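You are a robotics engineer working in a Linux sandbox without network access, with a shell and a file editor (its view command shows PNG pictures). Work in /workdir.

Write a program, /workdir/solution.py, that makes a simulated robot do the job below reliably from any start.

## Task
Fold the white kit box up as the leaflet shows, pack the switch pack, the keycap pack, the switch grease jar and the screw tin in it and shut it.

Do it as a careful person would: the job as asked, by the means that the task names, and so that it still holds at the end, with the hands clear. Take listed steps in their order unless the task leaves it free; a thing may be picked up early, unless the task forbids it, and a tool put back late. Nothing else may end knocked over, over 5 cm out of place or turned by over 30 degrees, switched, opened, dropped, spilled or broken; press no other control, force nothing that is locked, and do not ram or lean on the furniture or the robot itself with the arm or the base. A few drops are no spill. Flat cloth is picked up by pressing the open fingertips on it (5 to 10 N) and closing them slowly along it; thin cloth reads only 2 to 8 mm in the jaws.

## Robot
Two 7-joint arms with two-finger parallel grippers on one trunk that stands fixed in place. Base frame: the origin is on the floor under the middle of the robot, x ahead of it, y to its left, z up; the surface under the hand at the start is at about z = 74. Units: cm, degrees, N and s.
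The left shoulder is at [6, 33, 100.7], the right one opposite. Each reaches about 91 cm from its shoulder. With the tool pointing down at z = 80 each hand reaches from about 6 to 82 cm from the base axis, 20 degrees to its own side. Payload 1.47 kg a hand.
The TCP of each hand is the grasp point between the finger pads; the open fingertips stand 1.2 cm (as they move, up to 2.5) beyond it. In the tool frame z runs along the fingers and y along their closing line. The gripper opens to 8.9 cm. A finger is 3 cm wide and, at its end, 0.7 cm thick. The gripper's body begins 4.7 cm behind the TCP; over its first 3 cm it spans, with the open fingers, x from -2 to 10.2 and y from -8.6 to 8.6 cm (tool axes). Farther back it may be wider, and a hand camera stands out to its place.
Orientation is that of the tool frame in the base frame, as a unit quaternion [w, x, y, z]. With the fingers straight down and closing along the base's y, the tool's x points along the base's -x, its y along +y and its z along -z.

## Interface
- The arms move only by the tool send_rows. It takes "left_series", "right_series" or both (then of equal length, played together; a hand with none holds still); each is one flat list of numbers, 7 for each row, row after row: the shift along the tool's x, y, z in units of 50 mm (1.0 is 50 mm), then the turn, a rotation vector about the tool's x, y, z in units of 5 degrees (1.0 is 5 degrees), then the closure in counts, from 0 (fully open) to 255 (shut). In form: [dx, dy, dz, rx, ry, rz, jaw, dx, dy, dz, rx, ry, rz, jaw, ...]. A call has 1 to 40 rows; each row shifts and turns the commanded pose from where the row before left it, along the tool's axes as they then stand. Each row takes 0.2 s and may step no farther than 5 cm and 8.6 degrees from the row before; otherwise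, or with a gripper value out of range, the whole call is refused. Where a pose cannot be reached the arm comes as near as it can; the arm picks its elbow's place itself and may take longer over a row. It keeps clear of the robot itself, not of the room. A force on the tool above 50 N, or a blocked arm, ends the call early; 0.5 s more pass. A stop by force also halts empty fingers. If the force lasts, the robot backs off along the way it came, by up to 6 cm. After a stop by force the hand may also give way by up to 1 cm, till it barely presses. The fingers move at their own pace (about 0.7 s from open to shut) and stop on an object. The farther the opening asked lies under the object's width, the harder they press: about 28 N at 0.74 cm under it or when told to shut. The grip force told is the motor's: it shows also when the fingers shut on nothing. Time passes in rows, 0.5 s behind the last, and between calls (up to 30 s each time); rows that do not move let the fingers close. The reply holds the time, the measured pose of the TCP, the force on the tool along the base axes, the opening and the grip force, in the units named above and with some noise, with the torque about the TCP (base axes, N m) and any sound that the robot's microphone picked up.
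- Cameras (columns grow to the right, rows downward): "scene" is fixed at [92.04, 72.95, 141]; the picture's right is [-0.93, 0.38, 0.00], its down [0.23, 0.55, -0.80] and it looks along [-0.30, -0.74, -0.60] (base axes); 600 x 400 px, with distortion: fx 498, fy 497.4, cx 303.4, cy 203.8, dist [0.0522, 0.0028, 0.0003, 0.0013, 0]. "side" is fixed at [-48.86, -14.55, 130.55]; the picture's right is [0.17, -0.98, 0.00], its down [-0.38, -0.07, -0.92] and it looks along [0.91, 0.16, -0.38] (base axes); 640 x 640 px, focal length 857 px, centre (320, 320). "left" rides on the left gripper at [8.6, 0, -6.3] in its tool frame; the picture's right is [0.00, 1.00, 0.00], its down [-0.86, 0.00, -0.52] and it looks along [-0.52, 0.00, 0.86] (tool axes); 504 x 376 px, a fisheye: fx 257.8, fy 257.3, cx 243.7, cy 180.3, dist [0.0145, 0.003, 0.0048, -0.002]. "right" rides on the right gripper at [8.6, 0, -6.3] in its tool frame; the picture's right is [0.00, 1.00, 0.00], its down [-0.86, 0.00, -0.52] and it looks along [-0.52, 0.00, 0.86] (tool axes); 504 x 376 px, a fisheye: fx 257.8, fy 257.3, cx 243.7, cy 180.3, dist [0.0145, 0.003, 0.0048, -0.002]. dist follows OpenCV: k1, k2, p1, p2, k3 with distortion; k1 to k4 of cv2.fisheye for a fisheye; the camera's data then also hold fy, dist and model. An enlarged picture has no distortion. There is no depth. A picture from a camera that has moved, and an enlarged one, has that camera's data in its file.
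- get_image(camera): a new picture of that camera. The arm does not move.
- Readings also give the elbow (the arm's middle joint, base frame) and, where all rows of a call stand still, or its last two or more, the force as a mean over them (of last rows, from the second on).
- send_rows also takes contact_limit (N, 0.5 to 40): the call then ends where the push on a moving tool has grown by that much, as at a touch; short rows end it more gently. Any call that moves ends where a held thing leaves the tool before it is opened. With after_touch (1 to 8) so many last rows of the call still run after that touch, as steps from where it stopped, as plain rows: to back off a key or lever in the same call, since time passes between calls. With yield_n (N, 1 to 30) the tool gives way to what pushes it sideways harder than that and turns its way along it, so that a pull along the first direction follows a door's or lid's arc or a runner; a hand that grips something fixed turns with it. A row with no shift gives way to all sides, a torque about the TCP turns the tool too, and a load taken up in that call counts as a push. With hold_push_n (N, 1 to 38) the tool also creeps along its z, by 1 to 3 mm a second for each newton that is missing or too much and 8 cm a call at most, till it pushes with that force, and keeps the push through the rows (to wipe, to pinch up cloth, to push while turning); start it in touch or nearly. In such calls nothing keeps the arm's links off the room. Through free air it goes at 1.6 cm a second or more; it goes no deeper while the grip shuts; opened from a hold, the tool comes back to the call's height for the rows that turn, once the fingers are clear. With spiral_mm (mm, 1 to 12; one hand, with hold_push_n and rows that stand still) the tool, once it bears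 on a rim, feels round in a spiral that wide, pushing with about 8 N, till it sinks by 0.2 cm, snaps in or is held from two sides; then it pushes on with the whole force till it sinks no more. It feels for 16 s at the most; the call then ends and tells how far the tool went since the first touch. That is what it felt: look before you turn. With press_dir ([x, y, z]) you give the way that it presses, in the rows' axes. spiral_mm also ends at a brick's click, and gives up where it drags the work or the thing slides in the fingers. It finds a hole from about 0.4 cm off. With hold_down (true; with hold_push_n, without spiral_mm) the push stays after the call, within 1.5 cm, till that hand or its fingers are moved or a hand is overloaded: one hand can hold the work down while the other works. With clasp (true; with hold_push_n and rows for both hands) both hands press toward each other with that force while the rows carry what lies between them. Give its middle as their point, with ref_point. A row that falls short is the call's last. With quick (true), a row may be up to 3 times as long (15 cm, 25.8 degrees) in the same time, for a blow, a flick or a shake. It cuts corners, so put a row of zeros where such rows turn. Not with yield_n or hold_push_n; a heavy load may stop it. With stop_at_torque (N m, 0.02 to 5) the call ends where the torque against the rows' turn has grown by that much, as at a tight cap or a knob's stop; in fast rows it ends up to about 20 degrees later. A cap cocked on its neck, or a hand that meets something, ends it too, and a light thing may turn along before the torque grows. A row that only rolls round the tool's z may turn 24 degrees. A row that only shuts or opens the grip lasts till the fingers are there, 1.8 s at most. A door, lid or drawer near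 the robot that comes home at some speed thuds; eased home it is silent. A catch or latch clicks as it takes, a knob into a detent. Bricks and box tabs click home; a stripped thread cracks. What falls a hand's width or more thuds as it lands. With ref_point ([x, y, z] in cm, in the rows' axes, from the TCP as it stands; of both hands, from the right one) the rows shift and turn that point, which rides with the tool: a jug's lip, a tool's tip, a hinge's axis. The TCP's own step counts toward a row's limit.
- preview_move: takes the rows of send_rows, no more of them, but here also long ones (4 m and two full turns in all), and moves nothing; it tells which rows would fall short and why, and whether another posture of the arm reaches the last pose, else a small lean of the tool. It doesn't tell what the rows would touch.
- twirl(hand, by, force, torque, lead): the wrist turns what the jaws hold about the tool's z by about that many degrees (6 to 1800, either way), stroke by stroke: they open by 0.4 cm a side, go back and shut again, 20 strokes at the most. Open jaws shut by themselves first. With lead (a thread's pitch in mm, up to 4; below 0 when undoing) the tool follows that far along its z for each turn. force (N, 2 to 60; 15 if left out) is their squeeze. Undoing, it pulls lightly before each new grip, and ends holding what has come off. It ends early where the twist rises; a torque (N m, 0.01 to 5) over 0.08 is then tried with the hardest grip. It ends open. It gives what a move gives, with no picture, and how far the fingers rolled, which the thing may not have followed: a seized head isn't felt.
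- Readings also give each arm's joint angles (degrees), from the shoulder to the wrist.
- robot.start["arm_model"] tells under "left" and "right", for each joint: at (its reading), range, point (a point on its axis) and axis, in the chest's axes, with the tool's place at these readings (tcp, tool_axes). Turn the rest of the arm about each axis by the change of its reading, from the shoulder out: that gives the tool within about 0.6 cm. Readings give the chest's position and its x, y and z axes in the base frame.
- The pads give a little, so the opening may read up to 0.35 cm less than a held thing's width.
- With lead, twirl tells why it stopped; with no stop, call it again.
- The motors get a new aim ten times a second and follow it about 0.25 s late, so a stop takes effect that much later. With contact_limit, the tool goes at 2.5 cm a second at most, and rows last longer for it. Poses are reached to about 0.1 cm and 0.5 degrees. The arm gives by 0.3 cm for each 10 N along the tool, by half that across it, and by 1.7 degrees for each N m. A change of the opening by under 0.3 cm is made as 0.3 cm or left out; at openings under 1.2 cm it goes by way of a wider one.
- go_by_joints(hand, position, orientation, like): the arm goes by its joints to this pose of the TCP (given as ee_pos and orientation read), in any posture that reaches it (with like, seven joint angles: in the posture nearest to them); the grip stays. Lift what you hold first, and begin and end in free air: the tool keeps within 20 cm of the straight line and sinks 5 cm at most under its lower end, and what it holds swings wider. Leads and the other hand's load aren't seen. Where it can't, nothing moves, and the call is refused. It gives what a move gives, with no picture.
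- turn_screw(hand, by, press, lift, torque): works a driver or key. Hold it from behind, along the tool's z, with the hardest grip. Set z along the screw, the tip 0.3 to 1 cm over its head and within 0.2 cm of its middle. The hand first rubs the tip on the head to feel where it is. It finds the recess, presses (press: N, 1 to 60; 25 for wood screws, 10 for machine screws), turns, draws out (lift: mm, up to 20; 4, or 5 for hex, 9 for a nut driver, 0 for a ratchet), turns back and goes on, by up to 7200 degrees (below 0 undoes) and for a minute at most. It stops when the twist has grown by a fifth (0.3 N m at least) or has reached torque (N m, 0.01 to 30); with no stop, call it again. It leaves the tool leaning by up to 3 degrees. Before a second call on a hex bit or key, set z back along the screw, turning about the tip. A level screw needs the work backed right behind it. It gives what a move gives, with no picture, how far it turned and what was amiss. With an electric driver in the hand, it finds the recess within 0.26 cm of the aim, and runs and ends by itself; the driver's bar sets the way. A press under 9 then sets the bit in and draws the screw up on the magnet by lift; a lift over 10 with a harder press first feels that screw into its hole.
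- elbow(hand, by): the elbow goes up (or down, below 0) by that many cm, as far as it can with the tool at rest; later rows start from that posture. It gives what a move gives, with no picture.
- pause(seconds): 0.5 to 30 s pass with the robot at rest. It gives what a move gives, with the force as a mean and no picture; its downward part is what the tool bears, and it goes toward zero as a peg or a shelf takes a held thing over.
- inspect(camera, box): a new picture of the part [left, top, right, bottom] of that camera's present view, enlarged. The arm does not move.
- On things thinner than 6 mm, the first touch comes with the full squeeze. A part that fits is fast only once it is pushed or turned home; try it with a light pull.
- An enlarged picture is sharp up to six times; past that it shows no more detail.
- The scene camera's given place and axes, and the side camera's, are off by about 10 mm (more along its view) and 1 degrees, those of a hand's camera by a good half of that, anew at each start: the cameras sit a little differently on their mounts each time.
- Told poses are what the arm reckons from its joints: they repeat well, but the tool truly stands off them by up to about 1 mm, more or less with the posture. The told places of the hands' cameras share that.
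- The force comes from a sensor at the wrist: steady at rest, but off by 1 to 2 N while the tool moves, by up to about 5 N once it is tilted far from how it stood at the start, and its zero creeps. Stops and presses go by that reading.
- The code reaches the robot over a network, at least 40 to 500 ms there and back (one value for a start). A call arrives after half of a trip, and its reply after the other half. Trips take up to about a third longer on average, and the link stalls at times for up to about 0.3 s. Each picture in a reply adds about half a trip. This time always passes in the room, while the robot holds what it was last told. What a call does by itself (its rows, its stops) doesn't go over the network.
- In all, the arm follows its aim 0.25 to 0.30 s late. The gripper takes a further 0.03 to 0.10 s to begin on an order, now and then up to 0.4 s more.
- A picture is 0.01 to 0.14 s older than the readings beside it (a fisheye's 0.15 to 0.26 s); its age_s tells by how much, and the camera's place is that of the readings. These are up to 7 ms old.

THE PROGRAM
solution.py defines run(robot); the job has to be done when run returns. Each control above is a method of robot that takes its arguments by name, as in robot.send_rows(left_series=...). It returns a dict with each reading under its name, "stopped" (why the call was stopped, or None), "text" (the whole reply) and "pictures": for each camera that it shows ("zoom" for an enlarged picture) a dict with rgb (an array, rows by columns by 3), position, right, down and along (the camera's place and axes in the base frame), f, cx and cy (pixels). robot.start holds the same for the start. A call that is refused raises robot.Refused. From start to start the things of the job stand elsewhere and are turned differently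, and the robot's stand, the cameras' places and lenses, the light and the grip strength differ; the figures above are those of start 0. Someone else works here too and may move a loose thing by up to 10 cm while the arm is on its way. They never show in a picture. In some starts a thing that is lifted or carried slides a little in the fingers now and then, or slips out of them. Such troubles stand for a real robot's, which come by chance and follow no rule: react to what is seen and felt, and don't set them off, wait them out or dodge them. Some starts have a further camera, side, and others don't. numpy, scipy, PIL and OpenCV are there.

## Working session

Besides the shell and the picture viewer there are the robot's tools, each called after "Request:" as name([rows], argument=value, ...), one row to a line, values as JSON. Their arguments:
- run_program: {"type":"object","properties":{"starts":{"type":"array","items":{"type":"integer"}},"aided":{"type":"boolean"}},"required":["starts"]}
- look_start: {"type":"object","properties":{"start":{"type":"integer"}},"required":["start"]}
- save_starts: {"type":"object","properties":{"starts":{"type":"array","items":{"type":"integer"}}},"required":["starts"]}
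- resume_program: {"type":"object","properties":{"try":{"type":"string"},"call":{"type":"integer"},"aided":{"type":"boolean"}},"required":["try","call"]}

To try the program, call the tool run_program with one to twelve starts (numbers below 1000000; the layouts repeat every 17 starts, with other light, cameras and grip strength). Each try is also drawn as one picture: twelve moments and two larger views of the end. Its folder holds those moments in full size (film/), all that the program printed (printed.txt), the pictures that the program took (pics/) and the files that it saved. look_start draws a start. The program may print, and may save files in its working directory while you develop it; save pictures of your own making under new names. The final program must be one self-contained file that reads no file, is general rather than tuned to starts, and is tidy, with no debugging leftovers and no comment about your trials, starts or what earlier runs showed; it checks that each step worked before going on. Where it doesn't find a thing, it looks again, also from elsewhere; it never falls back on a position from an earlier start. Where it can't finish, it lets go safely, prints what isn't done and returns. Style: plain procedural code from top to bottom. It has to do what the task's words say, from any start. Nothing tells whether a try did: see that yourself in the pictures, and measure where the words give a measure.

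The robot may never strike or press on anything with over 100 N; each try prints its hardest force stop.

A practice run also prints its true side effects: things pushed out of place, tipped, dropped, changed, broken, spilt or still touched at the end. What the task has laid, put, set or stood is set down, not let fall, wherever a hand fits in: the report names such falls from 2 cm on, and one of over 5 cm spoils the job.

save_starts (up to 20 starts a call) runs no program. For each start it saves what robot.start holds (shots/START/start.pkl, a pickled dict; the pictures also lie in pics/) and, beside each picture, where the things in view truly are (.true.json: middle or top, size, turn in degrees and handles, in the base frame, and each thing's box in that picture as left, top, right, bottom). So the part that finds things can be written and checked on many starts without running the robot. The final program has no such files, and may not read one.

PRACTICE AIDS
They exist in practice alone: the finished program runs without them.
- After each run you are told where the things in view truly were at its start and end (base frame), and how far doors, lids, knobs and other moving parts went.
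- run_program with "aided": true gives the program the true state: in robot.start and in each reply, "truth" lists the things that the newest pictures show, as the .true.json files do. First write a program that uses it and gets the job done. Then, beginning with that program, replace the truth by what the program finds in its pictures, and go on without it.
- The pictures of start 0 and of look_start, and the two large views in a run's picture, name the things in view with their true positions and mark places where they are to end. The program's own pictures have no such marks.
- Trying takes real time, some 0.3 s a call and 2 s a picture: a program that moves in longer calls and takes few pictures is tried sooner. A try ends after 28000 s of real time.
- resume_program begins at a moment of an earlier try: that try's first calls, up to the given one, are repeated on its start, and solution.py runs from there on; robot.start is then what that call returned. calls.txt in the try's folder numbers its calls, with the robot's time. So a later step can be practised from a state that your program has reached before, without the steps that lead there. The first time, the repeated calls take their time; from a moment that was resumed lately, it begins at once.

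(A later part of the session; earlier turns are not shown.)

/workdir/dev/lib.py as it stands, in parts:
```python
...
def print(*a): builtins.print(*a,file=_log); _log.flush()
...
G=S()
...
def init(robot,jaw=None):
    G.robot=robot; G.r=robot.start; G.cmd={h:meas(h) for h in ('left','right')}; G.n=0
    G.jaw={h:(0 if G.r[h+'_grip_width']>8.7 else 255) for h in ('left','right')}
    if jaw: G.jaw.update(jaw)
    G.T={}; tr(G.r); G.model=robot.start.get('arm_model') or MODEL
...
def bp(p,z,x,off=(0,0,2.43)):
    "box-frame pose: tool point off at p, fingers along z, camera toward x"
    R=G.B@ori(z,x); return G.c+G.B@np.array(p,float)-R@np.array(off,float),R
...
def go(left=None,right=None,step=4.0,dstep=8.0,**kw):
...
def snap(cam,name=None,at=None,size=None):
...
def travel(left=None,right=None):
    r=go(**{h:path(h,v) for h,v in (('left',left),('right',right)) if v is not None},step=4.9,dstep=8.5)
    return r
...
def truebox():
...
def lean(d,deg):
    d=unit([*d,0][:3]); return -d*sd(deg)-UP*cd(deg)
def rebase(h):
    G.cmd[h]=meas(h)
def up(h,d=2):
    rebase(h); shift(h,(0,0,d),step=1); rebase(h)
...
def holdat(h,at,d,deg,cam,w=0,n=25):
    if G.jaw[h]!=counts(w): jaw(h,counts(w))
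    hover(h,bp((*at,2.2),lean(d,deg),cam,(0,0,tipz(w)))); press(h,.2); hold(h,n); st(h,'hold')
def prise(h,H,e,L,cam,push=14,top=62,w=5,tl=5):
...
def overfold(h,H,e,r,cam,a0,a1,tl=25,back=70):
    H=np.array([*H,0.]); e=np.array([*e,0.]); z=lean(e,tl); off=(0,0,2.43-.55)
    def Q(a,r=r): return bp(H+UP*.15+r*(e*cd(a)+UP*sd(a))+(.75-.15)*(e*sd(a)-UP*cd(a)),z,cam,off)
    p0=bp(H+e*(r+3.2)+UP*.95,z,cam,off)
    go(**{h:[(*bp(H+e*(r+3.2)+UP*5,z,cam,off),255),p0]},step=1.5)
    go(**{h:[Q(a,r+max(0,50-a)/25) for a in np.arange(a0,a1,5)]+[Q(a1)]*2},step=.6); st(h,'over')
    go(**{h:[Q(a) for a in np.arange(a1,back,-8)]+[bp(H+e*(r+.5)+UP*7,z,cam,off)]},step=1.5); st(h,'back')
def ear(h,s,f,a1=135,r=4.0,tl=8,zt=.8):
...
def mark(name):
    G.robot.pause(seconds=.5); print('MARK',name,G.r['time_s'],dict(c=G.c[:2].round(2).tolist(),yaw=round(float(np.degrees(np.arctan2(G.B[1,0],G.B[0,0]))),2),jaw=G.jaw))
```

View /workdir/dev/m.png

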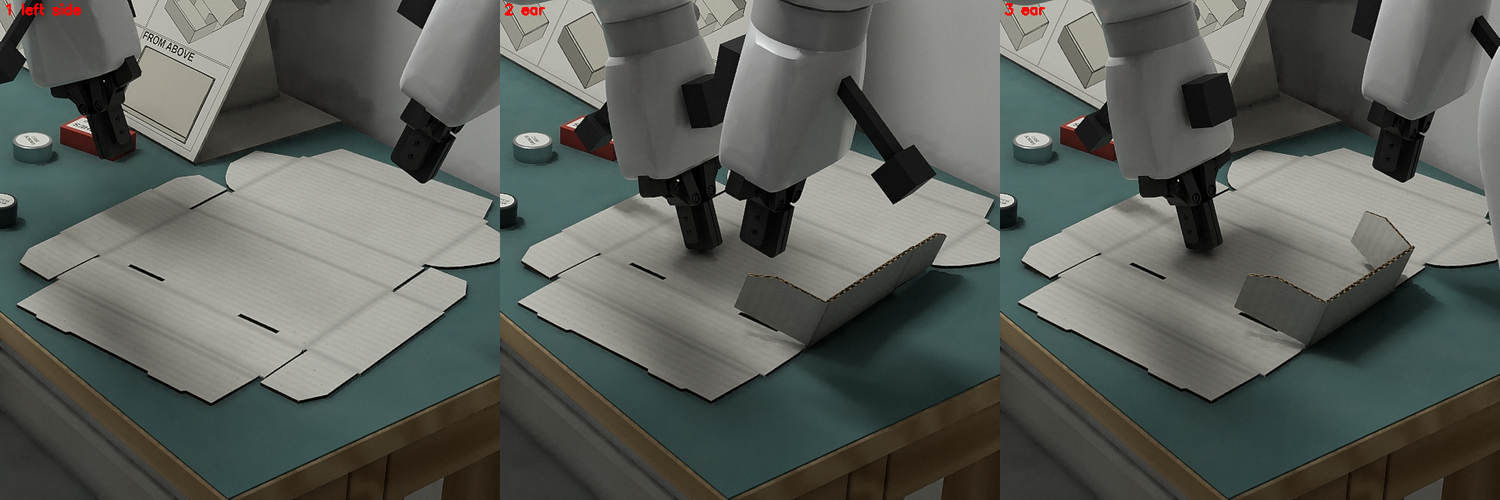

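```bash
cd /workdir; cat dev/lib.py; ls runs; ls dev
```

```text
import numpy as np, json, cv2, time
from PIL import Image
from scipy.spatial.transform import Rotation as Rot
np.set_printoptions(precision=2,suppress=True,linewidth=200)
_log=open('log.txt','w')
import builtins
def print(*a): builtins.print(*a,file=_log); _log.flush()
class S: pass
G=S()
MODEL={'left': {'at': [50.99, -15.2, -24.07, 120.41, -6.44, 73.65, -150.36], 'range': [[-175.0, 175.0], [-116.0, 118.0], [-175.0, 175.0], [-3.0, 181.0], [-175.0, 175.0], [-95.0, 178.0], [-175.0, 175.0]], 'point': [[6.0, 33.0, 0.0], [6.0, 33.0, 0.0], [1.17, 38.97, 28.28], [5.74, 36.72, 29.53], [36.66, 20.23, 27.26], [36.66, 20.23, 27.26], [43.27, 16.49, 17.56]], 'axis': [[0.0, 0.0, -1.0], [0.7771, 0.6294, 0.0], [0.165, -0.2037, -0.965], [0.4619, 0.8805, -0.1069], [-0.8351, 0.4723, 0.282], [0.4925, 0.8703, 0.0007], [0.0001, -0.0009, 1.0]], 'slides': [False, False, False, False, False, False, False], 'tcp': [43.27, 16.51, 2.58], 'tool_axes': [[-1.0, -0.0024, 0.0001], [-0.0024, 1.0, 0.0009], [-0.0001, 0.0009, -1.0]]}, 'right': {'at': [66.04, -22.32, -38.94, 127.28, -14.62, 71.03, -145.87], 'range': [[-175.0, 175.0], [-116.0, 118.0], [-175.0, 175.0], [-3.0, 181.0], [-175.0, 175.0], [-95.0, 178.0], [-175.0, 175.0]], 'point': [[6.0, -33.0, 0.0], [6.0, -33.0, 0.0], [1.48, -43.17, 27.1], [6.03, -41.06, 28.66], [35.96, -23.14, 24.6], [35.96, -23.14, 24.6], [42.25, -18.88, 14.9]], 'axis': [[0.0, 0.0, 1.0], [-0.9138, 0.4061, 0.0], [-0.1542, -0.3471, 0.9251], [-0.4747, 0.8472, 0.2387], [0.7829, 0.5303, -0.3253], [-0.5609, 0.8279, 0.0], [-0.0002, -0.0002, -1.0]], 'slides': [False, False, False, False, False, False, False], 'tcp': [42.25, -18.89, -0.08], 'tool_axes': [[-1.0, 0.0003, 0.0002], [0.0003, 1.0, -0.0002], [-0.0002, -0.0002, -1.0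]]}}
def unit(v):
    v=np.array(v,float); return v/np.linalg.norm(v)
def meas(h):
    q=G.r[h+'_orientation']; return np.array(G.r[h+'_ee_pos'],float), Rot.from_quat([q[1],q[2],q[3],q[0]]).as_matrix()
def init(robot,jaw=None):
    G.robot=robot; G.r=robot.start; G.cmd={h:meas(h) for h in ('left','right')}; G.n=0
    G.jaw={h:(0 if G.r[h+'_grip_width']>8.7 else 255) for h in ('left','right')}
    if jaw: G.jaw.update(jaw)
    G.T={}; tr(G.r); G.model=robot.start.get('arm_model') or MODEL
def tr(r):
    for t in r.get('truth',[]) or []: G.T[t['name'].replace('white kit box ','')]=t
def setbox(c=None,yaw=None):
    b=G.T.get('white kit box')
    G.c=np.array([*(c if c is not None else b['centre'])[:2],74.0]); a=np.radians(yaw if yaw is not None else b['yaw'])
    G.B=np.array([[np.cos(a),-np.sin(a),0],[np.sin(a),np.cos(a),0],[0,0,1]])
def angles(r=None,short=False):
    r=r or G.r
    return ' '.join(f"{''.join(w[0] for w in t['name'][14:].split())}={t['now']:.0f}" for t in r.get('truth',[]) if 'now' in t and (not short or abs(t['now'])>.5))
def ori(z,x):
    z=unit(z); x=np.array(x,float); x=unit(x-z*(x@z)); return np.stack([x,np.cross(z,x),z],1)
def bp(p,z,x,off=(0,0,2.43)):
    "box-frame pose: tool point off at p, fingers along z, camera toward x"
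    R=G.B@ori(z,x); return G.c+G.B@np.array(p,float)-R@np.array(off,float),R
def tip(h,off=(0,0,2.43)):
    p,R=meas(h); return G.B.T@(p+R@np.array(off,float)-G.c)
def force(h): return G.B.T@np.array(G.r[h+'_ft_force'])
def rows_for(h,poses,step,dstep):
    p,R=G.cmd[h]; out=[]; jaw=G.jaw[h]
    for w in poses:
        p2,R2=w[0],w[1]; j=w[2] if len(w)>2 else jaw
        rv=Rot.from_matrix(R.T@R2).as_rotvec()
        n=max(1,int(np.ceil(np.linalg.norm(p2-p)/step-1e-6)),int(np.ceil(np.degrees(np.linalg.norm(rv))/dstep-1e-6)))
        for k in range(1,n+1): out.append((p+(p2-p)*k/n,R@Rot.from_rotvec(rv*k/n).as_matrix(),j))
        p,R,jaw=p2,R2,j
    return out
def go(left=None,right=None,step=4.0,dstep=8.0,**kw):
    P={h:rows_for(h,v if isinstance(v,list) else [v],step,dstep) for h,v in (('left',left),('right',right)) if v is not None}
    moving=list(P)
    n=max(len(v) for v in P.values())
    for v in P.values(): v+= [v[-1]]*(n-len(v))
    for a in range(0,n,40):
        args={}; P0={}
        for h,v in P.items():
            p,R=G.cmd[h]; s=[]; P0[h]=[(p,R,0)]+v[a:a+40]
            for p2,R2,j in v[a:a+40]:
                s+=[*(R.T@(p2-p)/5),*(np.degrees(Rot.from_matrix(R.T@R2).as_rotvec())/5),j]; p,R=p2,R2; G.jaw[h]=j
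            G.cmd[h]=(p,R); args[h+'_series']=[float(x) for x in s]
        G.r=G.robot.send_rows(**args,**kw); tr(G.r)
        extra=[l for l in G.r['text'].split('\n') if not l.startswith(('time_s','left_','right_','chest','left joints','right joints','stops so far'))]
        extra=[e for e in extra if 'as much as was asked' not in e]
        if extra: print('   >>',[e[:130] for e in extra])
        if G.r['stopped'] or 'hold_push_n' in kw or 'yield_n' in kw:
            for h in moving:
                G.cmd[h]=meas(h)
                if 'on the row' in (G.r['stopped'] or ''):
                    m=G.cmd[h][0]; best=None
                    for (p1,R1,_),(p2,R2,_) in zip(P0[h],P0[h][1:]):
                        d=p2-p1; t=np.clip((m-p1)@d/(d@d+1e-9),0,1); e=np.linalg.norm(p1+t*d-m)
                        if best is None or e<best[0]: best=(e,p1+t*d,R1@Rot.from_rotvec(t*Rot.from_matrix(R1.T@R2).as_rotvec()).as_matrix())
                    G.cmd[h]=best[1:]
            if G.r['stopped']: break
    return G.r
def jaw(h,j,n=1):
    return go(**{h:[(*G.cmd[h],j)]*n})
def joints(h,pose,like=None):
    q=Rot.from_matrix(pose[1]).as_quat(); kw={} if like is None else dict(like=list(like))
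    G.r=G.robot.go_by_joints(hand=h,position=[float(x) for x in pose[0]],orientation=[float(x) for x in (q[3],q[0],q[1],q[2])],**kw); G.cmd[h]=pose
def snap(cam,name=None,at=None,size=None):
    if at is None: r=G.robot.get_image(camera=cam); p=r['pictures'][cam]
    else:
        c=G.cams[cam]; d=G.c+G.B@np.array(at,float)-np.array(c['position']); z=d@np.array(c['along'])
        x=c['cx']+c['f']*(d@np.array(c['right']))/z; y=c['cy']+c['f']*(d@np.array(c['down']))/z; s=c['f']*size/2/z
        H,W=c['shape']; r=G.robot.inspect(camera=cam,box=[int(max(0,x-s)),int(max(0,y-s*H/W)),int(min(W,x+s)),int(min(H,y+s*H/W))]); p=r['pictures']['zoom']
    tr(r); G.n+=1
    im=p['rgb'].copy(); cv2.putText(im,f'{G.n} {name or ""}',(5,18),0,.6,(255,0,0),2)
    Image.fromarray(im).save(f's{G.n:02d}.png'); print('snap',G.n,name,angles(r)); return p
def st(h,tag=''):
    p,R=meas(h); print(tag,h,'tip',tip(h),'F',force(h),'w',G.r[h+'_grip_width'],angles(None,True))
G.cams={'scene':dict(position=[92.04,72.95,141.0],right=[-0.9259,0.3778,0.0],down=[0.2262,0.5545,-0.8009],along=[-0.3025,-0.7415,-0.5988],f=498.0,cx=303.4,cy=203.8,shape=(400,600)),
 'side':dict(position=[-48.86,-14.55,130.55],right=[0.1734,-0.9849,0.0],down=[-0.3773,-0.0664,-0.9237],along=[0.9097,0.1602,-0.3831],f=856.7,cx=320.0,cy=320.0,shape=(640,640))}
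def rotm(a,t):
    K=np.array([[0,-a[2],a[1]],[a[2],0,-a[0]],[-a[1],a[0],0]]); return np.eye(3)+np.sin(t)*K+(1-np.cos(t))*K@K
def fk(h,q):
    m=G.model[h]; R=np.eye(3); t=np.zeros(3); P=[];A=[]
    for i in range(7):
        a=unit(m['axis'][i]); p=np.array(m['point'][i]); P.append(R@p+t); A.append(R@a)
        Ri=rotm(a,np.radians(q[i]-m['at'][i])); t=t+R@(p-Ri@p); R=R@Ri
    o=np.array([0,0,100.7])
    return R@np.array(m['tcp'])+t+o, R@np.array(m['tool_axes']).T, np.array(P)+o, np.array(A)
def ik(h,pose,q,n=60):
    q=np.array(q,float)
    for k in range(n):
        p,R,P,A=fk(h,q); e=np.r_[pose[0]-p,20*Rot.from_matrix(pose[1]@R.T).as_rotvec()]
        if np.linalg.norm(e)<.02: break
        J=np.vstack([np.cross(A,p-P).T,20*A.T]); dq=np.degrees(J.T@np.linalg.solve(J@J.T+4*np.eye(6),e))
        q+=dq*min(1,12/np.abs(dq).max())
    return q,np.linalg.norm(e)
def path(h,pose):
    "poses to pose, rolling the way that keeps the last joint in range"
    p,R=G.cmd[h]; q=np.array(G.r[h+'_joint angles'],float)
    sw=Rot.align_vectors([pose[1][:,2]],[R[:,2]])[0].as_rotvec(); R1=Rot.from_rotvec(sw).as_matrix()@R
    roll=Rot.from_matrix(R1.T@pose[1]).as_rotvec()[2]
    best=None
    for r in (roll,roll-np.sign(roll)*2*np.pi):
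        n=int(max(2,abs(r)/.13,np.linalg.norm(pose[0]-p)/4,np.linalg.norm(sw)/.1)*1.15)+1
        W=[(p+(pose[0]-p)*k/n,Rot.from_rotvec(sw*k/n).as_matrix()@R@rotm((0,0,1),r*k/n)) for k in range(1,n+1)]
        qq=q
        for w in W[::3]+[W[-1]]: qq,e=ik(h,w,qq,8)
        if best is None or abs(qq[6])<best[0]: best=(abs(qq[6]),W)
        if abs(qq[6])<160: break
    return best[1]
def travel(left=None,right=None):
    r=go(**{h:path(h,v) for h,v in (('left',left),('right',right)) if v is not None},step=4.9,dstep=8.5)
    return r
def sync(h):
    go(**{h:[G.cmd[h]]*2}); want=G.cmd[h]; G.cmd[h]=meas(h); go(**{h:[want]*2})
def press(h,d=.3,**kw):
    p,R=G.cmd[h]; go(**{h:(p-[0,0,6],R)},step=.4,contact_limit=2.5); go(**{h:(G.cmd[h][0]-[0,0,d],R)})
def shift(h,d,**kw):
    return go(**{h:(G.cmd[h][0]+G.B@np.array(d,float),G.cmd[h][1])},**kw)
def tipz(w): return 1.2+np.sqrt(5.5**2-(3.5465-(8.89-w)/2)**2)-4.2039
def sd(a): return np.sin(np.radians(a))
def cd(a): return np.cos(np.radians(a))
def bx():
    b=G.T['white kit box']; return G.B.T@(np.array(b['centre'])-G.c), b['yaw']
def hold(h,n):
    R=G.cmd[h][1]; go(**{h:[G.cmd[h]]*4},hold_push_n=n,hold_down=True,press_dir=[float(x) for x in R.T@[0,0,-1.]])
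UP=np.array([0,0,1.])
def counts(w): return int(np.clip(round((8.89-w)/8.89*255),0,255))
def truebox():
    "box frame from the truth"
    G.r=G.robot.get_image(camera='side'); tr(G.r); r=G.r
    T={t['name'].replace('white kit box ',''):t for t in r['truth']}
    ax=[np.array(t['pivot'][:2]) for n,t in T.items() if n in('right side','left side')]
    b=T['white kit box']; yaw=b['yaw']
    if len(ax)==2:
        d=np.array(T['right side']['pivot'])-np.array(T['left side']['pivot']); yaw=np.degrees(np.arctan2(d[1],d[0]))
    setbox(b['centre'],yaw); G.r=G.robot.pause(seconds=.5); print('box',b['centre'],round(yaw,1),angles(r,True))
def lean(d,deg):
    d=unit([*d,0][:3]); return -d*sd(deg)-UP*cd(deg)
def rebase(h):
    G.cmd[h]=meas(h)
def up(h,d=2):
    rebase(h); shift(h,(0,0,d),step=1); rebase(h)
def hover(h,pose,z=12):
    p,R=G.cmd[h]; zt=74+z
    if p[2]<zt: go(**{h:(np.array([p[0],p[1],zt]),R)})
    travel(**{h:(np.array([*pose[0][:2],max(zt,pose[0][2])]),pose[1])}); go(**{h:pose},step=3)
def holdat(h,at,d,deg,cam,w=0,n=25):
    if G.jaw[h]!=counts(w): jaw(h,counts(w))
    hover(h,bp((*at,2.2),lean(d,deg),cam,(0,0,tipz(w)))); press(h,.2); hold(h,n); st(h,'hold')
def prise(h,H,e,L,cam,push=14,top=62,w=5,tl=5):
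    H=np.array([*H,0.]); e=np.array([*e,0.]); z=lean(e,tl); off=(0,w/2*np.sign(ori(z,cam)[:,1]@e),tipz(w))
    def P(r,k): return bp(H+e*r+UP*k,z,cam,off)
    def s(tag): print('  ',tag,'pad',tip(h,off),'F',force(h),angles(None,True))
    if G.jaw[h]!=counts(w): jaw(h,counts(w))
    hover(h,P(L+.8,1)); go(**{h:P(L+.8,-.25)},step=.3,contact_limit=2); h0=tip(h,off)[2]+.02
    go(**{h:[P(L+.8,h0),P(L-push/16,h0),P(L-push/16,h0)]},step=.3); s('in')
    Le=(tip(h,off)-H)@e
    k=L-push/16-Le
    for a0,a1 in ((0,20),(20,top)):
        go(**{h:[P((Le+k)*cd(b),h0+(Le+k/3)*sd(b)+min(.1,b/60)) for b in np.arange(a0+3,a1+1,3)]},step=.4); s(a1)
    go(**{h:P(L+1.2,L*sd(top)+.8)},step=1.5); s('off')
def overfold(h,H,e,r,cam,a0,a1,tl=25,back=70):
    H=np.array([*H,0.]); e=np.array([*e,0.]); z=lean(e,tl); off=(0,0,2.43-.55)
    def Q(a,r=r): return bp(H+UP*.15+r*(e*cd(a)+UP*sd(a))+(.75-.15)*(e*sd(a)-UP*cd(a)),z,cam,off)
    p0=bp(H+e*(r+3.2)+UP*.95,z,cam,off)
    go(**{h:[(*bp(H+e*(r+3.2)+UP*5,z,cam,off),255),p0]},step=1.5)
    go(**{h:[Q(a,r+max(0,50-a)/25) for a in np.arange(a0,a1,5)]+[Q(a1)]*2},step=.6); st(h,'over')
    go(**{h:[Q(a) for a in np.arange(a1,back,-8)]+[bp(H+e*(r+.5)+UP*7,z,cam,off)]},step=1.5); st(h,'back')
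def ear(h,s,f,a1=135,r=4.0,tl=8,zt=.8):
    z=lean((s,0),tl); cam=(s,0,0); H=np.array([s*10.15,f*5.83,0])
    def Q(a,extra=0):
        d=np.array([-s*sd(a),f*cd(a),0]); n=np.array([s*cd(a),f*sd(a),0])
        c=np.array([s*1.2*np.clip((90-a)/25,-1,1),f*1.0,0])
        return bp(H+r*d+n*(.15+extra)+c+UP*zt,z,cam)
    hover(h,Q(0,2.2),10)
    for a0,a2 in ((0,45),(45,90),(90,a1)):
        go(**{h:[Q(a) for a in np.arange(a0,a2,7)]+[Q(a2)]*2},step=.8); st(h,f'ear{a2}')
    go(**{h:[Q(a) for a in np.arange(a1,60,-10)]},step=1.5); shift(h,(0,0,8),step=2); st(h,'off')
def mark(name):
    G.robot.pause(seconds=.5); print('MARK',name,G.r['time_s'],dict(c=G.c[:2].round(2).tolist(),yaw=round(float(np.degrees(np.arctan2(G.B[1,0],G.B[0,0]))),2),jaw=G.jaw))
002_start0
003_start0
004_start0
005_start0
006_start0
007_start0
008_start0
009_start0
010_start0
011_start0
012_start0
013_start0
014_start0
geom.py
lib.py
m.png
mk.sh
mont.py
o2.py
o3.py
ortho.py
scenes0.png
scenes1.png
summ.py
tab.py
tables.json
```

```bash
cd /workdir; diff <(cat dev/lib.py) solution.py; cat runs/014_start0/log.txt | head -120; cat dev/mk.sh; cat dev/mont.py
```

```text
192a193,209
> def run(robot):
>     init(robot); setbox(yaw=-122.8); D=(0,0,-1)
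>     C=np.array([23.4,-12.3]); goal=C+18*np.array([.707,.707])+10*np.array([.707,-.707])
>     for k in range(2):
>         P=lambda z: bp((0,0,z),D,(1,0,0),(0,0,1.2))
>         hover('right',P(1.5)); press('right',.12); st('right','drag')
>         zz=G.cmd['right'][0][2]-74-1.2
>         setbox(goal,-135); go(right=P(zz),step=.6,dstep=1.5); st('right','dragged'); up('right',4)
>         print('goal',goal); truebox()
>     mark('placed')
>     holdat('right',(4.5,0),(1,0),20,(1,0,0))
>     prise('left',(-10.15,0),(-1,0),4.85,(0,-1,0)); overfold('left',(-10.15,0),(-1,0),3.6,(0,-1,0),20,137)
>     up('right'); go(right=bp((14,0,14),lean((1,0),20),(1,0,0))); snap('side','left side',(0,0,3),40); truebox()
>     holdat('left',(-4.5,0),(-1,0),20,(-1,0,0))
>     prise('right',(10.15,0),(1,0),4.85,(0,-1,0)); overfold('right',(10.15,0),(1,0),3.6,(0,-1,0),20,137)
>     mark('sides')
>     ear('right',1,-1); snap('side','ear',(0,0,3),40); ear('right',1,1); snap('side','ear',(0,0,3),40)
drag right tip [-0.07 -0.04 -0.93] F [ 0.52 -0.62  2.4 ] w 8.89 
dragged right tip [ 0.04 -0.07 -0.94] F [-1.27  0.99  3.  ] w 8.93 
goal [43.2  -6.64]
box [52.8, -9.9, 74.2] -122.8 
drag right tip [-0.06 -0.02 -0.94] F [-1.12 -0.48  2.3 ] w 8.89 
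dragged right tip [-0.03 -0.01 -0.92] F [-0.99  1.41  3.2 ] w 8.93 
goal [43.2  -6.64]
box [52.8, -9.9, 74.2] -122.8 
MARK placed 33.9 {'c': [52.8, -9.9], 'yaw': -122.75, 'jaw': {'left': 0, 'right': 0}}
hold right tip [ 4.49 -0.01  0.72] F [ 7.24 -7.   25.2 ] w 0.0 
   in pad [-14.89   0.     0.24] F [-8.2   0.55  0.1 ] ls=2
   20 pad [-14.6    0.03   1.63] F [-7.81  1.04 -1.  ] ls=19
   62 pad [-11.93   0.     4.23] F [-0.11  0.17  0.1 ] ls=6
   off pad [-16.09   0.04   5.16] F [-0.32  0.5   0.1 ] ls=6
over left tip [-7.61 -0.06  2.58] F [-0.16  0.61  0.  ] w 0.0 ls=5
back left tip [-13.98   0.01   6.47] F [-0.1   0.53  0.  ] w 0.0 ls=5
snap 1 left side ls=5 lbe=0 lfe=-0 rs=0 rbe=0 rfe=0 bw=0 fw=0 llw=-0 wt=-0
box [52.9, -9.9, 74.1] -122.8 ls=5
hold left tip [-4.46  0.24  0.78] F [ -0.59 -10.73  25.6 ] w 0.0 ls=5
   in pad [14.74 -0.02  0.04] F [15.01 -1.52  4.  ] ls=5
   20 pad [14.51 -0.02  1.38] F [13.1   0.34  0.3 ] rs=16 ls=5
   62 pad [12.17 -0.    4.3 ] F [ 6.77 -0.17  6.6 ] rs=63 ls=5
   off pad [16.14 -0.04  5.11] F [0.62 0.52 0.2 ] rs=28 ls=6
over right tip [ 7.72 -0.03  2.7 ] F [ 5.59 -0.92  2.6 ] w 0.0 rs=136 ls=6 rfe=-4 rbe=-4
back right tip [13.83  0.04  6.51] F [-0.14  0.03  0.4 ] w 0.0 rs=71 ls=6 rfe=-1 rbe=-1
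MARK sides 129.4 {'c': [52.9, -9.9], 'yaw': -122.75, 'jaw': {'left': 255, 'right': 255}}
ear45 right tip [ 8.39 -9.87  0.84] F [-0.21 -2.63  2.4 ] w 0.0 rfe=44 ls=6 rs=84
ear90 right tip [ 5.98 -7.02  0.73] F [ 0.81 -1.26  0.6 ] w 0.0 rfe=94 ls=6 rs=91 rbe=-1
ear135 right tip [ 5.79 -4.14  0.87] F [-0.65 -0.66  2.7 ] w 0.0 rfe=138 rs=91 ls=6 rbe=-1
off right tip [ 7.65 -8.63  8.81] F [0.22 0.02 0.2 ] w 0.0 ls=6 rfe=71 rs=71
snap 2 ear ls=6 rfe=71 bw=0 fw=0 lbe=0 lfe=-0 rs=71 wt=-0 iw=0 l=-0
ear45 right tip [8.41 9.82 0.82] F [0.01 2.02 1.7 ] w 0.0 rbe=48 ls=6 rs=84
ear90 right tip [5.95 6.99 0.79] F [0.61 1.46 1.7 ] w 0.0 rbe=101 rs=92 ls=6
ear135 right tip [5.81 4.17 0.87] F [0.45 2.07 2.2 ] w 0.0 rbe=142 rs=92 ls=6 rfe=71
off right tip [7.66 8.63 8.76] F [ 0.11 -0.17  0.2 ] w 0.0 ls=6 rbe=74 rs=71 rfe=71
snap 3 ear ls=6 rbe=74 bw=0 fw=0 lbe=0 lfe=-0 rs=71 wt=-0 rlw=-0 rfe=71
#!/bin/bash
cat /workdir/dev/lib.py - > /workdir/solution.py
import sys,glob,os
from PIL import Image
run=sorted(glob.glob('/workdir/runs/*'))[-1] if len(sys.argv)<2 or sys.argv[1]=='-' else glob.glob(f'/workdir/runs/{sys.argv[1]}*')[0]
fs=sorted(glob.glob(run+'/s[0-9]*.png'))
cols=int(sys.argv[2]) if len(sys.argv)>2 else 3
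w=int(sys.argv[3]) if len(sys.argv)>3 else 500
if len(sys.argv)>4: fs=[fs[int(k)-1] for k in sys.argv[4].split(',')]
ims=[Image.open(f) for f in fs]; ims=[i.resize((w,int(i.height*w/i.width)),Image.LANCZOS) for i in ims]
rows=[ims[k:k+cols] for k in range(0,len(ims),cols)]
W=Image.new('RGB',(w*cols,sum(max(i.height for i in r) for r in rows) or 1)); y=0
for r in rows:
    for k,i in enumerate(r): W.paste(i,(k*w,y))
    y+=max(i.height for i in r)
W.save('/workdir/dev/m.png'); print(run)
```

View /workdir/start0/pics/000_scene.png

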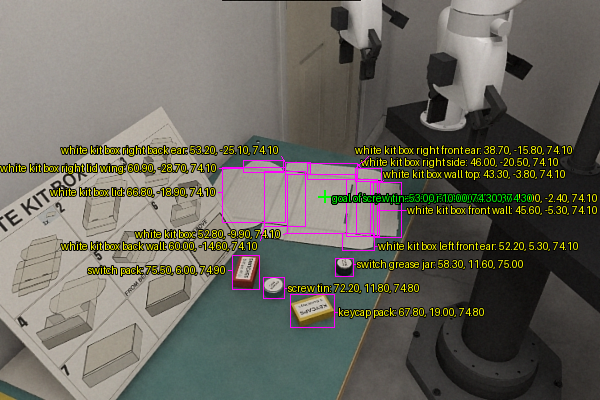

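```bash
cd /workdir; cat dev/summ.py; python3 dev/summ.py 2>&1 | head -60; cat dev/tables.json | head -c 1500; ls runs/014_start0 runs/014_start0/pics | head -40
```

```text
import pickle,json,glob,numpy as np
from PIL import Image
for i in range(17):
    s=pickle.load(open(f'shots/{i}/start.pkl','rb'))
    T={}
    for f in glob.glob(f'shots/{i}/pics/*.true.json'):
        for t in json.load(open(f))['things']: T[t['name']]=t
    print(i,list(s['pictures']),s['left_ee_pos'],s['right_ee_pos'],s['chest position'], np.round(s['pictures']['scene']['position']))
    for n in ['white kit box','white kit box inside','switch pack','keycap pack','switch grease jar','screw tin']:
        t=T.get(n)
        if t: print('    ',n,t.get('centre',t.get('top')),t['size'],t['yaw'])
    print('    other:',[n for n in T if not n.startswith('white kit box') and n not in ['switch pack','keycap pack','switch grease jar','screw tin']])
ims=[Image.open(f'shots/{i}/pics/000_scene.png') for i in range(17)]
for k in range(2):
    W=Image.new('RGB',(1800,1200))
    for j,im in enumerate(ims[k*9:k*9+9]): W.paste(im,(j%3*600,j//3*400))
    W.save(f'dev/scenes{k}.png')
0 ['scene', 'right', 'left', 'side'] [43.26, 16.49, 103.29] [42.24, -18.9, 100.6] [0.01, -0.01, 100.71] [ 92.  73. 141.]
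     white kit box [52.8, -9.9, 74.1] [20.3, 12.3, 0.3] -123.0
     white kit box inside [53.0, -10.0, 74.3] [17.6, 8.6] -123.0
     switch pack [75.5, 6.0, 74.9] [6.6, 3.6, 1.9] 62.0
     keycap pack [67.8, 19.0, 74.8] [6.2, 4.2, 1.6] 1.0
     switch grease jar [58.3, 11.6, 75.0] [3.2, 3.2, 2.0] -107.0
     screw tin [72.2, 11.8, 74.8] [3.8, 3.8, 1.7] -147.0
    other: []
1 ['scene', 'right', 'left', 'side'] [40.95, 21.59, 103.95] [42.28, -18.83, 101.05] [0.01, -0.01, 100.71] [ 74.  66. 158.]
     white kit box [57.2, -13.8, 74.1] [20.3, 12.3, 0.3] -135.0
     white kit box inside [57.3, -13.9, 74.3] [17.6, 8.6] -135.0
     switch pack [80.0, 8.3, 74.9] [6.6, 3.6, 1.9] -21.0
     keycap pack [66.4, 7.5, 74.8] [6.2, 4.2, 1.6] 141.0
     switch grease jar [86.8, 14.8, 75.0] [3.2, 3.2, 2.0] -174.0
     screw tin [75.9, -1.9, 74.8] [3.8, 3.8, 1.7] -38.0
    other: []
2 ['scene', 'right', 'left', 'side'] [43.08, 16.91, 101.71] [49.6, -27.04, 100.33] [0.01, 0.01, 100.69] [ 85.  69. 148.]
     white kit box [57.3, -11.8, 74.1] [20.3, 12.3, 0.3] -138.0
     white kit box inside [57.4, -11.9, 74.3] [17.6, 8.6] -138.0
     switch pack [71.5, 8.6, 74.9] [6.6, 3.6, 1.9] -114.0
     keycap pack [82.2, 7.6, 74.8] [6.2, 4.2, 1.6] -113.0
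     switch grease jar [74.4, 0.8, 75.0] [3.2, 3.2, 2.0] 104.0
     screw tin [76.6, 17.5, 74.8] [3.8, 3.8, 1.7] -41.0
    other: []
3 ['scene', 'right', 'left', 'side'] [38.3, 8.11, 107.33] [41.33, -28.32, 108.26] [-0.01, 0.0, 100.7] [ 69.  69. 143.]
     white kit box [54.9, -20.7, 74.1] [20.3, 12.3, 0.3] -137.0
     white kit box inside [55.0, -20.8, 74.3] [17.6, 8.6] -137.0
     switch pack [64.3, -2.8, 74.9] [6.6, 3.6, 1.9] -39.0
     keycap pack [72.5, 0.6, 74.8] [6.2, 4.2, 1.6] -86.0
     switch grease jar [54.6, 1.6, 75.0] [3.2, 3.2, 2.0] -69.0
     screw tin [65.5, 7.3, 74.8] [3.8, 3.8, 1.7] -32.0
    other: []
4 ['scene', 'right', 'left', 'side'] [53.39, 22.1, 98.47] [46.11, -19.98, 97.6] [0.03, 0.0, 100.7] [  3.   6. 166.]
     white kit box [44.7, -11.1, 74.1] [20.3, 12.3, 0.3] -138.0
     white kit box inside [44.8, -11.2, 74.3] [17.6, 8.6] -138.0
     switch pack [62.7, 4.8, 74.9] [6.6, 3.6, 1.9] -118.0
     keycap pack [63.4, 23.6, 74.8] [6.2, 4.2, 1.6] 49.0
     switch grease jar [59.2, 13.8, 75.0] [3.2, 3.2, 2.0] 123.0
     screw tin [69.0, 16.3, 74.8] [3.8, 3.8, 1.7] -104.0
    other: []
5 ['scene', 'right', 'left', 'side'] [43.6, 15.43, 100.79] [37.53, -27.07, 107.54] [-0.01, 0.01, 100.69] [ 84.  77. 179.]
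     white kit box [53.9, -22.9, 74.1] [20.3, 12.3, 0.3] -116.0
     white kit box inside [54.1, -23.0, 74.3] [17.6, 8.6] -116.0
     switch pack [67.5, -6.3, 74.9] [6.6, 3.6, 1.9] -109.0
     keycap pack [80.7, 15.0, 74.8] [6.2, 4.2, 1.6] -100.0
     switch grease jar [77.3, 0.8, 75.0] [3.2, 3.2, 2.0] 160.0
     screw tin [64.2, 1.3, 74.8] [3.8, 3.8, 1.7] -150.0
    other: []
6 ['scene', 'right', 'left', 'side'] [43.07, 16.73, 105.89] [41.66, -20.15, 104.33] [0.0, 0.0, 100.69] [ 83.  68. 155.]
     white kit box [41.3, -9.1, 74.1] [20.3, 12.3, 0.3] -146.0
     white kit box inside [41.4, -9.3, 74.3] [17.6, 8.6] -146.0
     switch pack [59.9, 1.9, 74.9] [6.6, 3.6, 1.9] -106.0
     keycap pack [59.5, 16.7, 74.8] [6.2, 4.2, 1.6] -156.0
     switch grease jar [55.4, 9.7, 75.0] [3.2, 3.2, 2.0] -143.0
     screw tin [71.2, 14.5, 74.8] [3.8, 3.8, 1.7] -84.0
    other: []
7 ['scene', 'right', 'left', 'side'] [43.11, 17.01, 106.78] [42.71, -17.8, 102.12] [0.0, 0.0, 100.69] [ 81.  76. 140.]
     white kit box [44.2, -10.4, 74.1] [20.3, 12.3, 0.3] -136.0
     white kit box inside [44.3, -10.5, 74.3] [17.6, 8.6] -136.0
     switch pack [61.3, 1.4, 74.9] [6.6, 3.6, 1.9] -37.0
{"0": [-134.5, [23.438248625755538, -12.300588420489413]], "1": [-135.5, [31.59365501899515, -18.09599834335562]], "2": [-134.5, [28.41697915218792, -15.445972398303791]], "3": [-135.0, [20.099999999999998, -21.1]], "4": [-135.5, [18.434633421881475, -10.685417041639143]], "5": [-135.0, [28.299999999999994, -22.3]], "6": [-133.5, [17.701714389056185, -19.38664609595732]], "7": [-135.5, [21.24629369690916, -14.958132774614901]], "8": [-135.5, [22.177523408005484, -27.846427349089794]], "9": [-135.0, [27.900000000000002, -15.100000000000001]], "10": [-135.0, [27.900000000000002, -13.7]], "11": [-134.5, [19.954139328773138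, -8.192830508968829]], "12": [-134.5, [23.778953733654284, -11.81179746444085]], "13": [-89.5, [30.53321795249769, -40.242995375562444]], "14": [-135.0, [28.300000000000004, -14.3]], "15": [-135.0, [26.099999999999998, -16.500000000000007]], "16": [-135.5, [21.607760865012214, -7.564422980277055]]}runs/014_start0:
calls.txt
film
film.png
log.txt
pics
printed.txt
s01.png
s02.png
s03.png
solution.py

runs/014_start0/pics:
000_left.json
000_left.png
000_right.json
000_right.png
000_scene.json
000_scene.png
000_side.json
000_side.png
011_side.json
011_side.png
022_side.json
022_side.png
053_zoom.json
053_zoom.png
054_side.json
054_side.png
092_zoom.json
092_zoom.png
102_zoom.json
102_zoom.png
```

```bash
cd /workdir; python3 - <<'E'
import pickle,numpy as np,json
C={}
for i in range(17):
    s=pickle.load(open(f'shots/{i}/start.pkl','rb'))
    C[i]={k:dict(position=list(map(float,p['position'])),right=list(map(float,p['right'])),down=list(map(float,p['down'])),along=list(map(float,p['along'])),f=float(p['f']),cx=float(p['cx']),cy=float(p['cy']),shape=p['rgb'].shape[:2]) for k,p in s['pictures'].items() if k in('scene','side')}
json.dump(C,open('dev/cams.json','w'))
T=json.load(open('dev/tables.json'))
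import glob
for i in range(17):
    t={}
    for f in glob.glob(f'shots/{i}/pics/*.true.json'):
        for x in json.load(open(f))['things']: t[x['name']]=x
    b=t['white kit box']; a=np.radians(T[str(i)][0]); c=np.array(T[str(i)][1]); d=np.array(b['centre'][:2])-c
    U=np.array([np.cos(a),np.sin(a)]); V=np.array([-U[1],U[0]])
    print(i,b['centre'][:2],b['yaw'],'lat %.1f depth %.1f'%(-d@U,d@V),'scene',np.round(C[i]['scene']['position']),'side' in C[i] and np.round(C[i]['side']['position']))
E
python3 -c "
import json
for f in ['/workdir/shots/7/pics/000_scene.true.json']:
    for t in json.load(open(f))['things'][:9]: print(t)
"
```

```text
0 [52.8, -9.9] -123.0 lat 22.3 depth 19.3 scene [ 92.  73. 141.] [-49. -15. 131.]
1 [57.2, -13.8] -135.0 lat 21.3 depth 14.9 scene [ 74.  66. 158.] [-20.  -8. 107.]
2 [57.3, -11.8] -138.0 lat 22.8 depth 18.0 scene [ 85.  69. 148.] [ 64. 125. 109.]
3 [54.9, -20.7] -137.0 lat 24.9 depth 24.3 scene [ 69.  69. 143.] [-18. -18. 127.]
4 [44.7, -11.1] -138.0 lat 18.4 depth 18.7 scene [  3.   6. 166.] [ 99.  88. 118.]
5 [53.9, -22.9] -116.0 lat 17.7 depth 18.5 scene [ 84.  77. 179.] [-10. -28. 123.]
6 [41.3, -9.1] -146.0 lat 23.7 depth 10.0 scene [ 83.  68. 155.] [-29. -15. 123.]
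7 [44.2, -10.4] -136.0 lat 19.6 depth 12.8 scene [ 81.  76. 140.] [108. 153. 141.]
8 [50.3, -27.3] -149.0 lat 20.4 depth 19.3 scene [ -5. -23. 151.] [ 92.  99. 141.]
9 [53.4, -11.2] -141.0 lat 20.8 depth 15.3 scene [ 74.  68. 156.] [116. 110. 140.]
10 [51.4, -8.5] -124.0 lat 20.3 depth 12.9 scene [ 87. 112. 150.] [-14.  13. 127.]
11 [52.7, -7.2] -139.0 lat 23.7 depth 22.7 scene [ 99. 114. 160.] [-51. -25. 137.]
12 [45.2, -9.0] -112.0 lat 17.0 depth 13.3 scene [ 74.  66. 153.] [ 61. 123. 128.]
13 [43.1, -17.9] -80.0 lat 22.2 depth 12.8 scene [ 11. -39. 161.] [ 12.  76. 125.]
14 [57.4, -11.5] -135.0 lat 22.6 depth 18.6 scene [ 77. 102. 169.] [-17. -11. 112.]
15 [55.5, -7.6] -157.0 lat 27.1 depth 14.5 scene [ 84.  66. 158.] [ 93. 126. 116.]
16 [49.4, 0.0] -132.0 lat 25.1 depth 14.1 scene [ 81. 110. 170.] [ 91. 134. 116.]
{'name': 'white kit box', 'centre': [44.2, -10.4, 74.1], 'size': [20.3, 12.3, 0.3], 'yaw': -136.0, 'tilt': 0, 'foot_top_z': [74.0, 74.3], 'box': [326, 186, 422, 252]}
{'name': 'switch pack', 'centre': [61.3, 1.4, 74.9], 'size': [6.6, 3.6, 1.9], 'yaw': -37.0, 'tilt': 0, 'foot_top_z': [74.0, 75.9], 'box': [292, 248, 332, 275]}
{'name': 'white kit box inside', 'top': [44.3, -10.5, 74.3], 'size': [17.6, 8.6], 'yaw': -136.0}
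{'name': 'keycap pack', 'centre': [64.4, 8.9, 74.8], 'size': [6.2, 4.2, 1.6], 'yaw': 129.0, 'tilt': 0, 'foot_top_z': [74.0, 75.6], 'box': [285, 276, 328, 310]}
{'name': 'switch grease jar', 'centre': [72.3, 13.4, 75.0], 'size': [3.2, 3.2, 2.0], 'yaw': -65.0, 'tilt': 0, 'foot_top_z': [74.0, 76.0], 'box': [256, 308, 277, 331]}
{'name': 'screw tin', 'centre': [78.7, 18.2, 74.8], 'size': [3.8, 3.8, 1.7], 'yaw': -49.0, 'tilt': 0, 'foot_top_z': [74.0, 75.7], 'box': [218, 338, 244, 364]}
{'name': 'white kit box right back ear', 'centre': [41.2, -25.3, 74.1], 'handles': [[42.9, -26.4, 74.1]], 'moves': 'turns', 'axis': [-0.71, -0.7, 0.0], 'pivot': [39.2, -23.4, 74.1], 'now': 0.0, 'shut_open': [90.0, 0.0], 'box': [350, 173, 379, 186]}
{'name': 'white kit box back wall', 'centre': [50.2, -16.5, 74.1], 'moves': 'turns', 'axis': [-0.71, -0.7, 0.0], 'pivot': [48.5, -14.8, 74.1], 'now': -0.0, 'shut_open': [90.0, 0.0], 'box': [306, 180, 370, 233]}
{'name': 'white kit box right side', 'centre': [35.2, -19.2, 74.1], 'moves': 'turns', 'axis': [-0.7, 0.71, 0.0], 'pivot': [36.9, -17.5, 74.1], 'now': 0.0, 'shut_open': [90.0, 0.0], 'box': [371, 176, 428, 199]}
```

```bash
cd /workdir; python3 - <<'E'
import json,re
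s=open('dev/lib.py').read()
C=json.load(open('dev/cams.json'))
a=s.index("G.cams={'scene'"); b=s.index("def rotm")
s=s[:a]+"CAMS="+repr({int(k):v for k,v in C.items() if int(k) in (0,1,7,13,10)})+"\nG.cams=CAMS[7]\n"+s[b:]
a=s.index("def hover"); b=s.index("def holdat")
s=s[:a]+'''def settle(h):
    want=G.cmd[h]; rebase(h); e=np.linalg.norm(want[0]-G.cmd[h][0])
    if e>.3: print('   settle',h,round(e,2))
    if e>.03: go(**{h:[want]})
def hover(h,pose,z=12):
    p,R=G.cmd[h]; zt=74+z
    if p[2]<zt: go(**{h:(np.array([p[0],p[1],zt]),R)})
    travel(**{h:(np.array([*pose[0][:2],max(zt,pose[0][2])]),pose[1])}); go(**{h:[pose,pose]},step=3); settle(h)
'''+s[b:]
open('dev/lib.py','w').write(s)
E
dev/mk.sh <<'E'
def run(robot):
    init(robot); truebox()
    holdat('left',(-4.5,0),(-1,0),20,(-1,0,0))
    prise('right',(10.15,0),(1,0),4.85,(0,-1,0)); overfold('right',(10.15,0),(1,0),3.6,(0,-1,0),20,142)
    up('left'); go(left=bp((-14,0,14),lean((-1,0),20),(-1,0,0))); truebox()
    holdat('right',(4.5,0),(1,0),20,(1,0,0))
    prise('left',(-10.15,0),(-1,0),4.85,(0,-1,0)); overfold('left',(-10.15,0),(-1,0),3.6,(0,-1,0),20,142)
    mark('sides')
    ear('left',-1,-1); ear('left',-1,1); snap('scene','ear',(0,0,3),40)
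    go(left=bp((-14,0,14),lean((-1,0),20),(-1,0,0)))
    up('right'); go(right=bp((14,0,14),lean((1,0),20),(1,0,0))); truebox()
    holdat('left',(-4.5,0),(-1,0),20,(-1,0,0))
    ear('right',1,-1); ear('right',1,1)
    go(right=bp((14,0,14),lean((1,0),20),(1,0,0)))
    up('left'); go(left=bp((-14,0,14),lean((-1,0),20),(-1,0,0))); truebox()
    snap('scene','ears',(0,0,3),40); snap('side','ears',(0,0,3),40)
    mark('ears')
E
```

```text
(no output)
```

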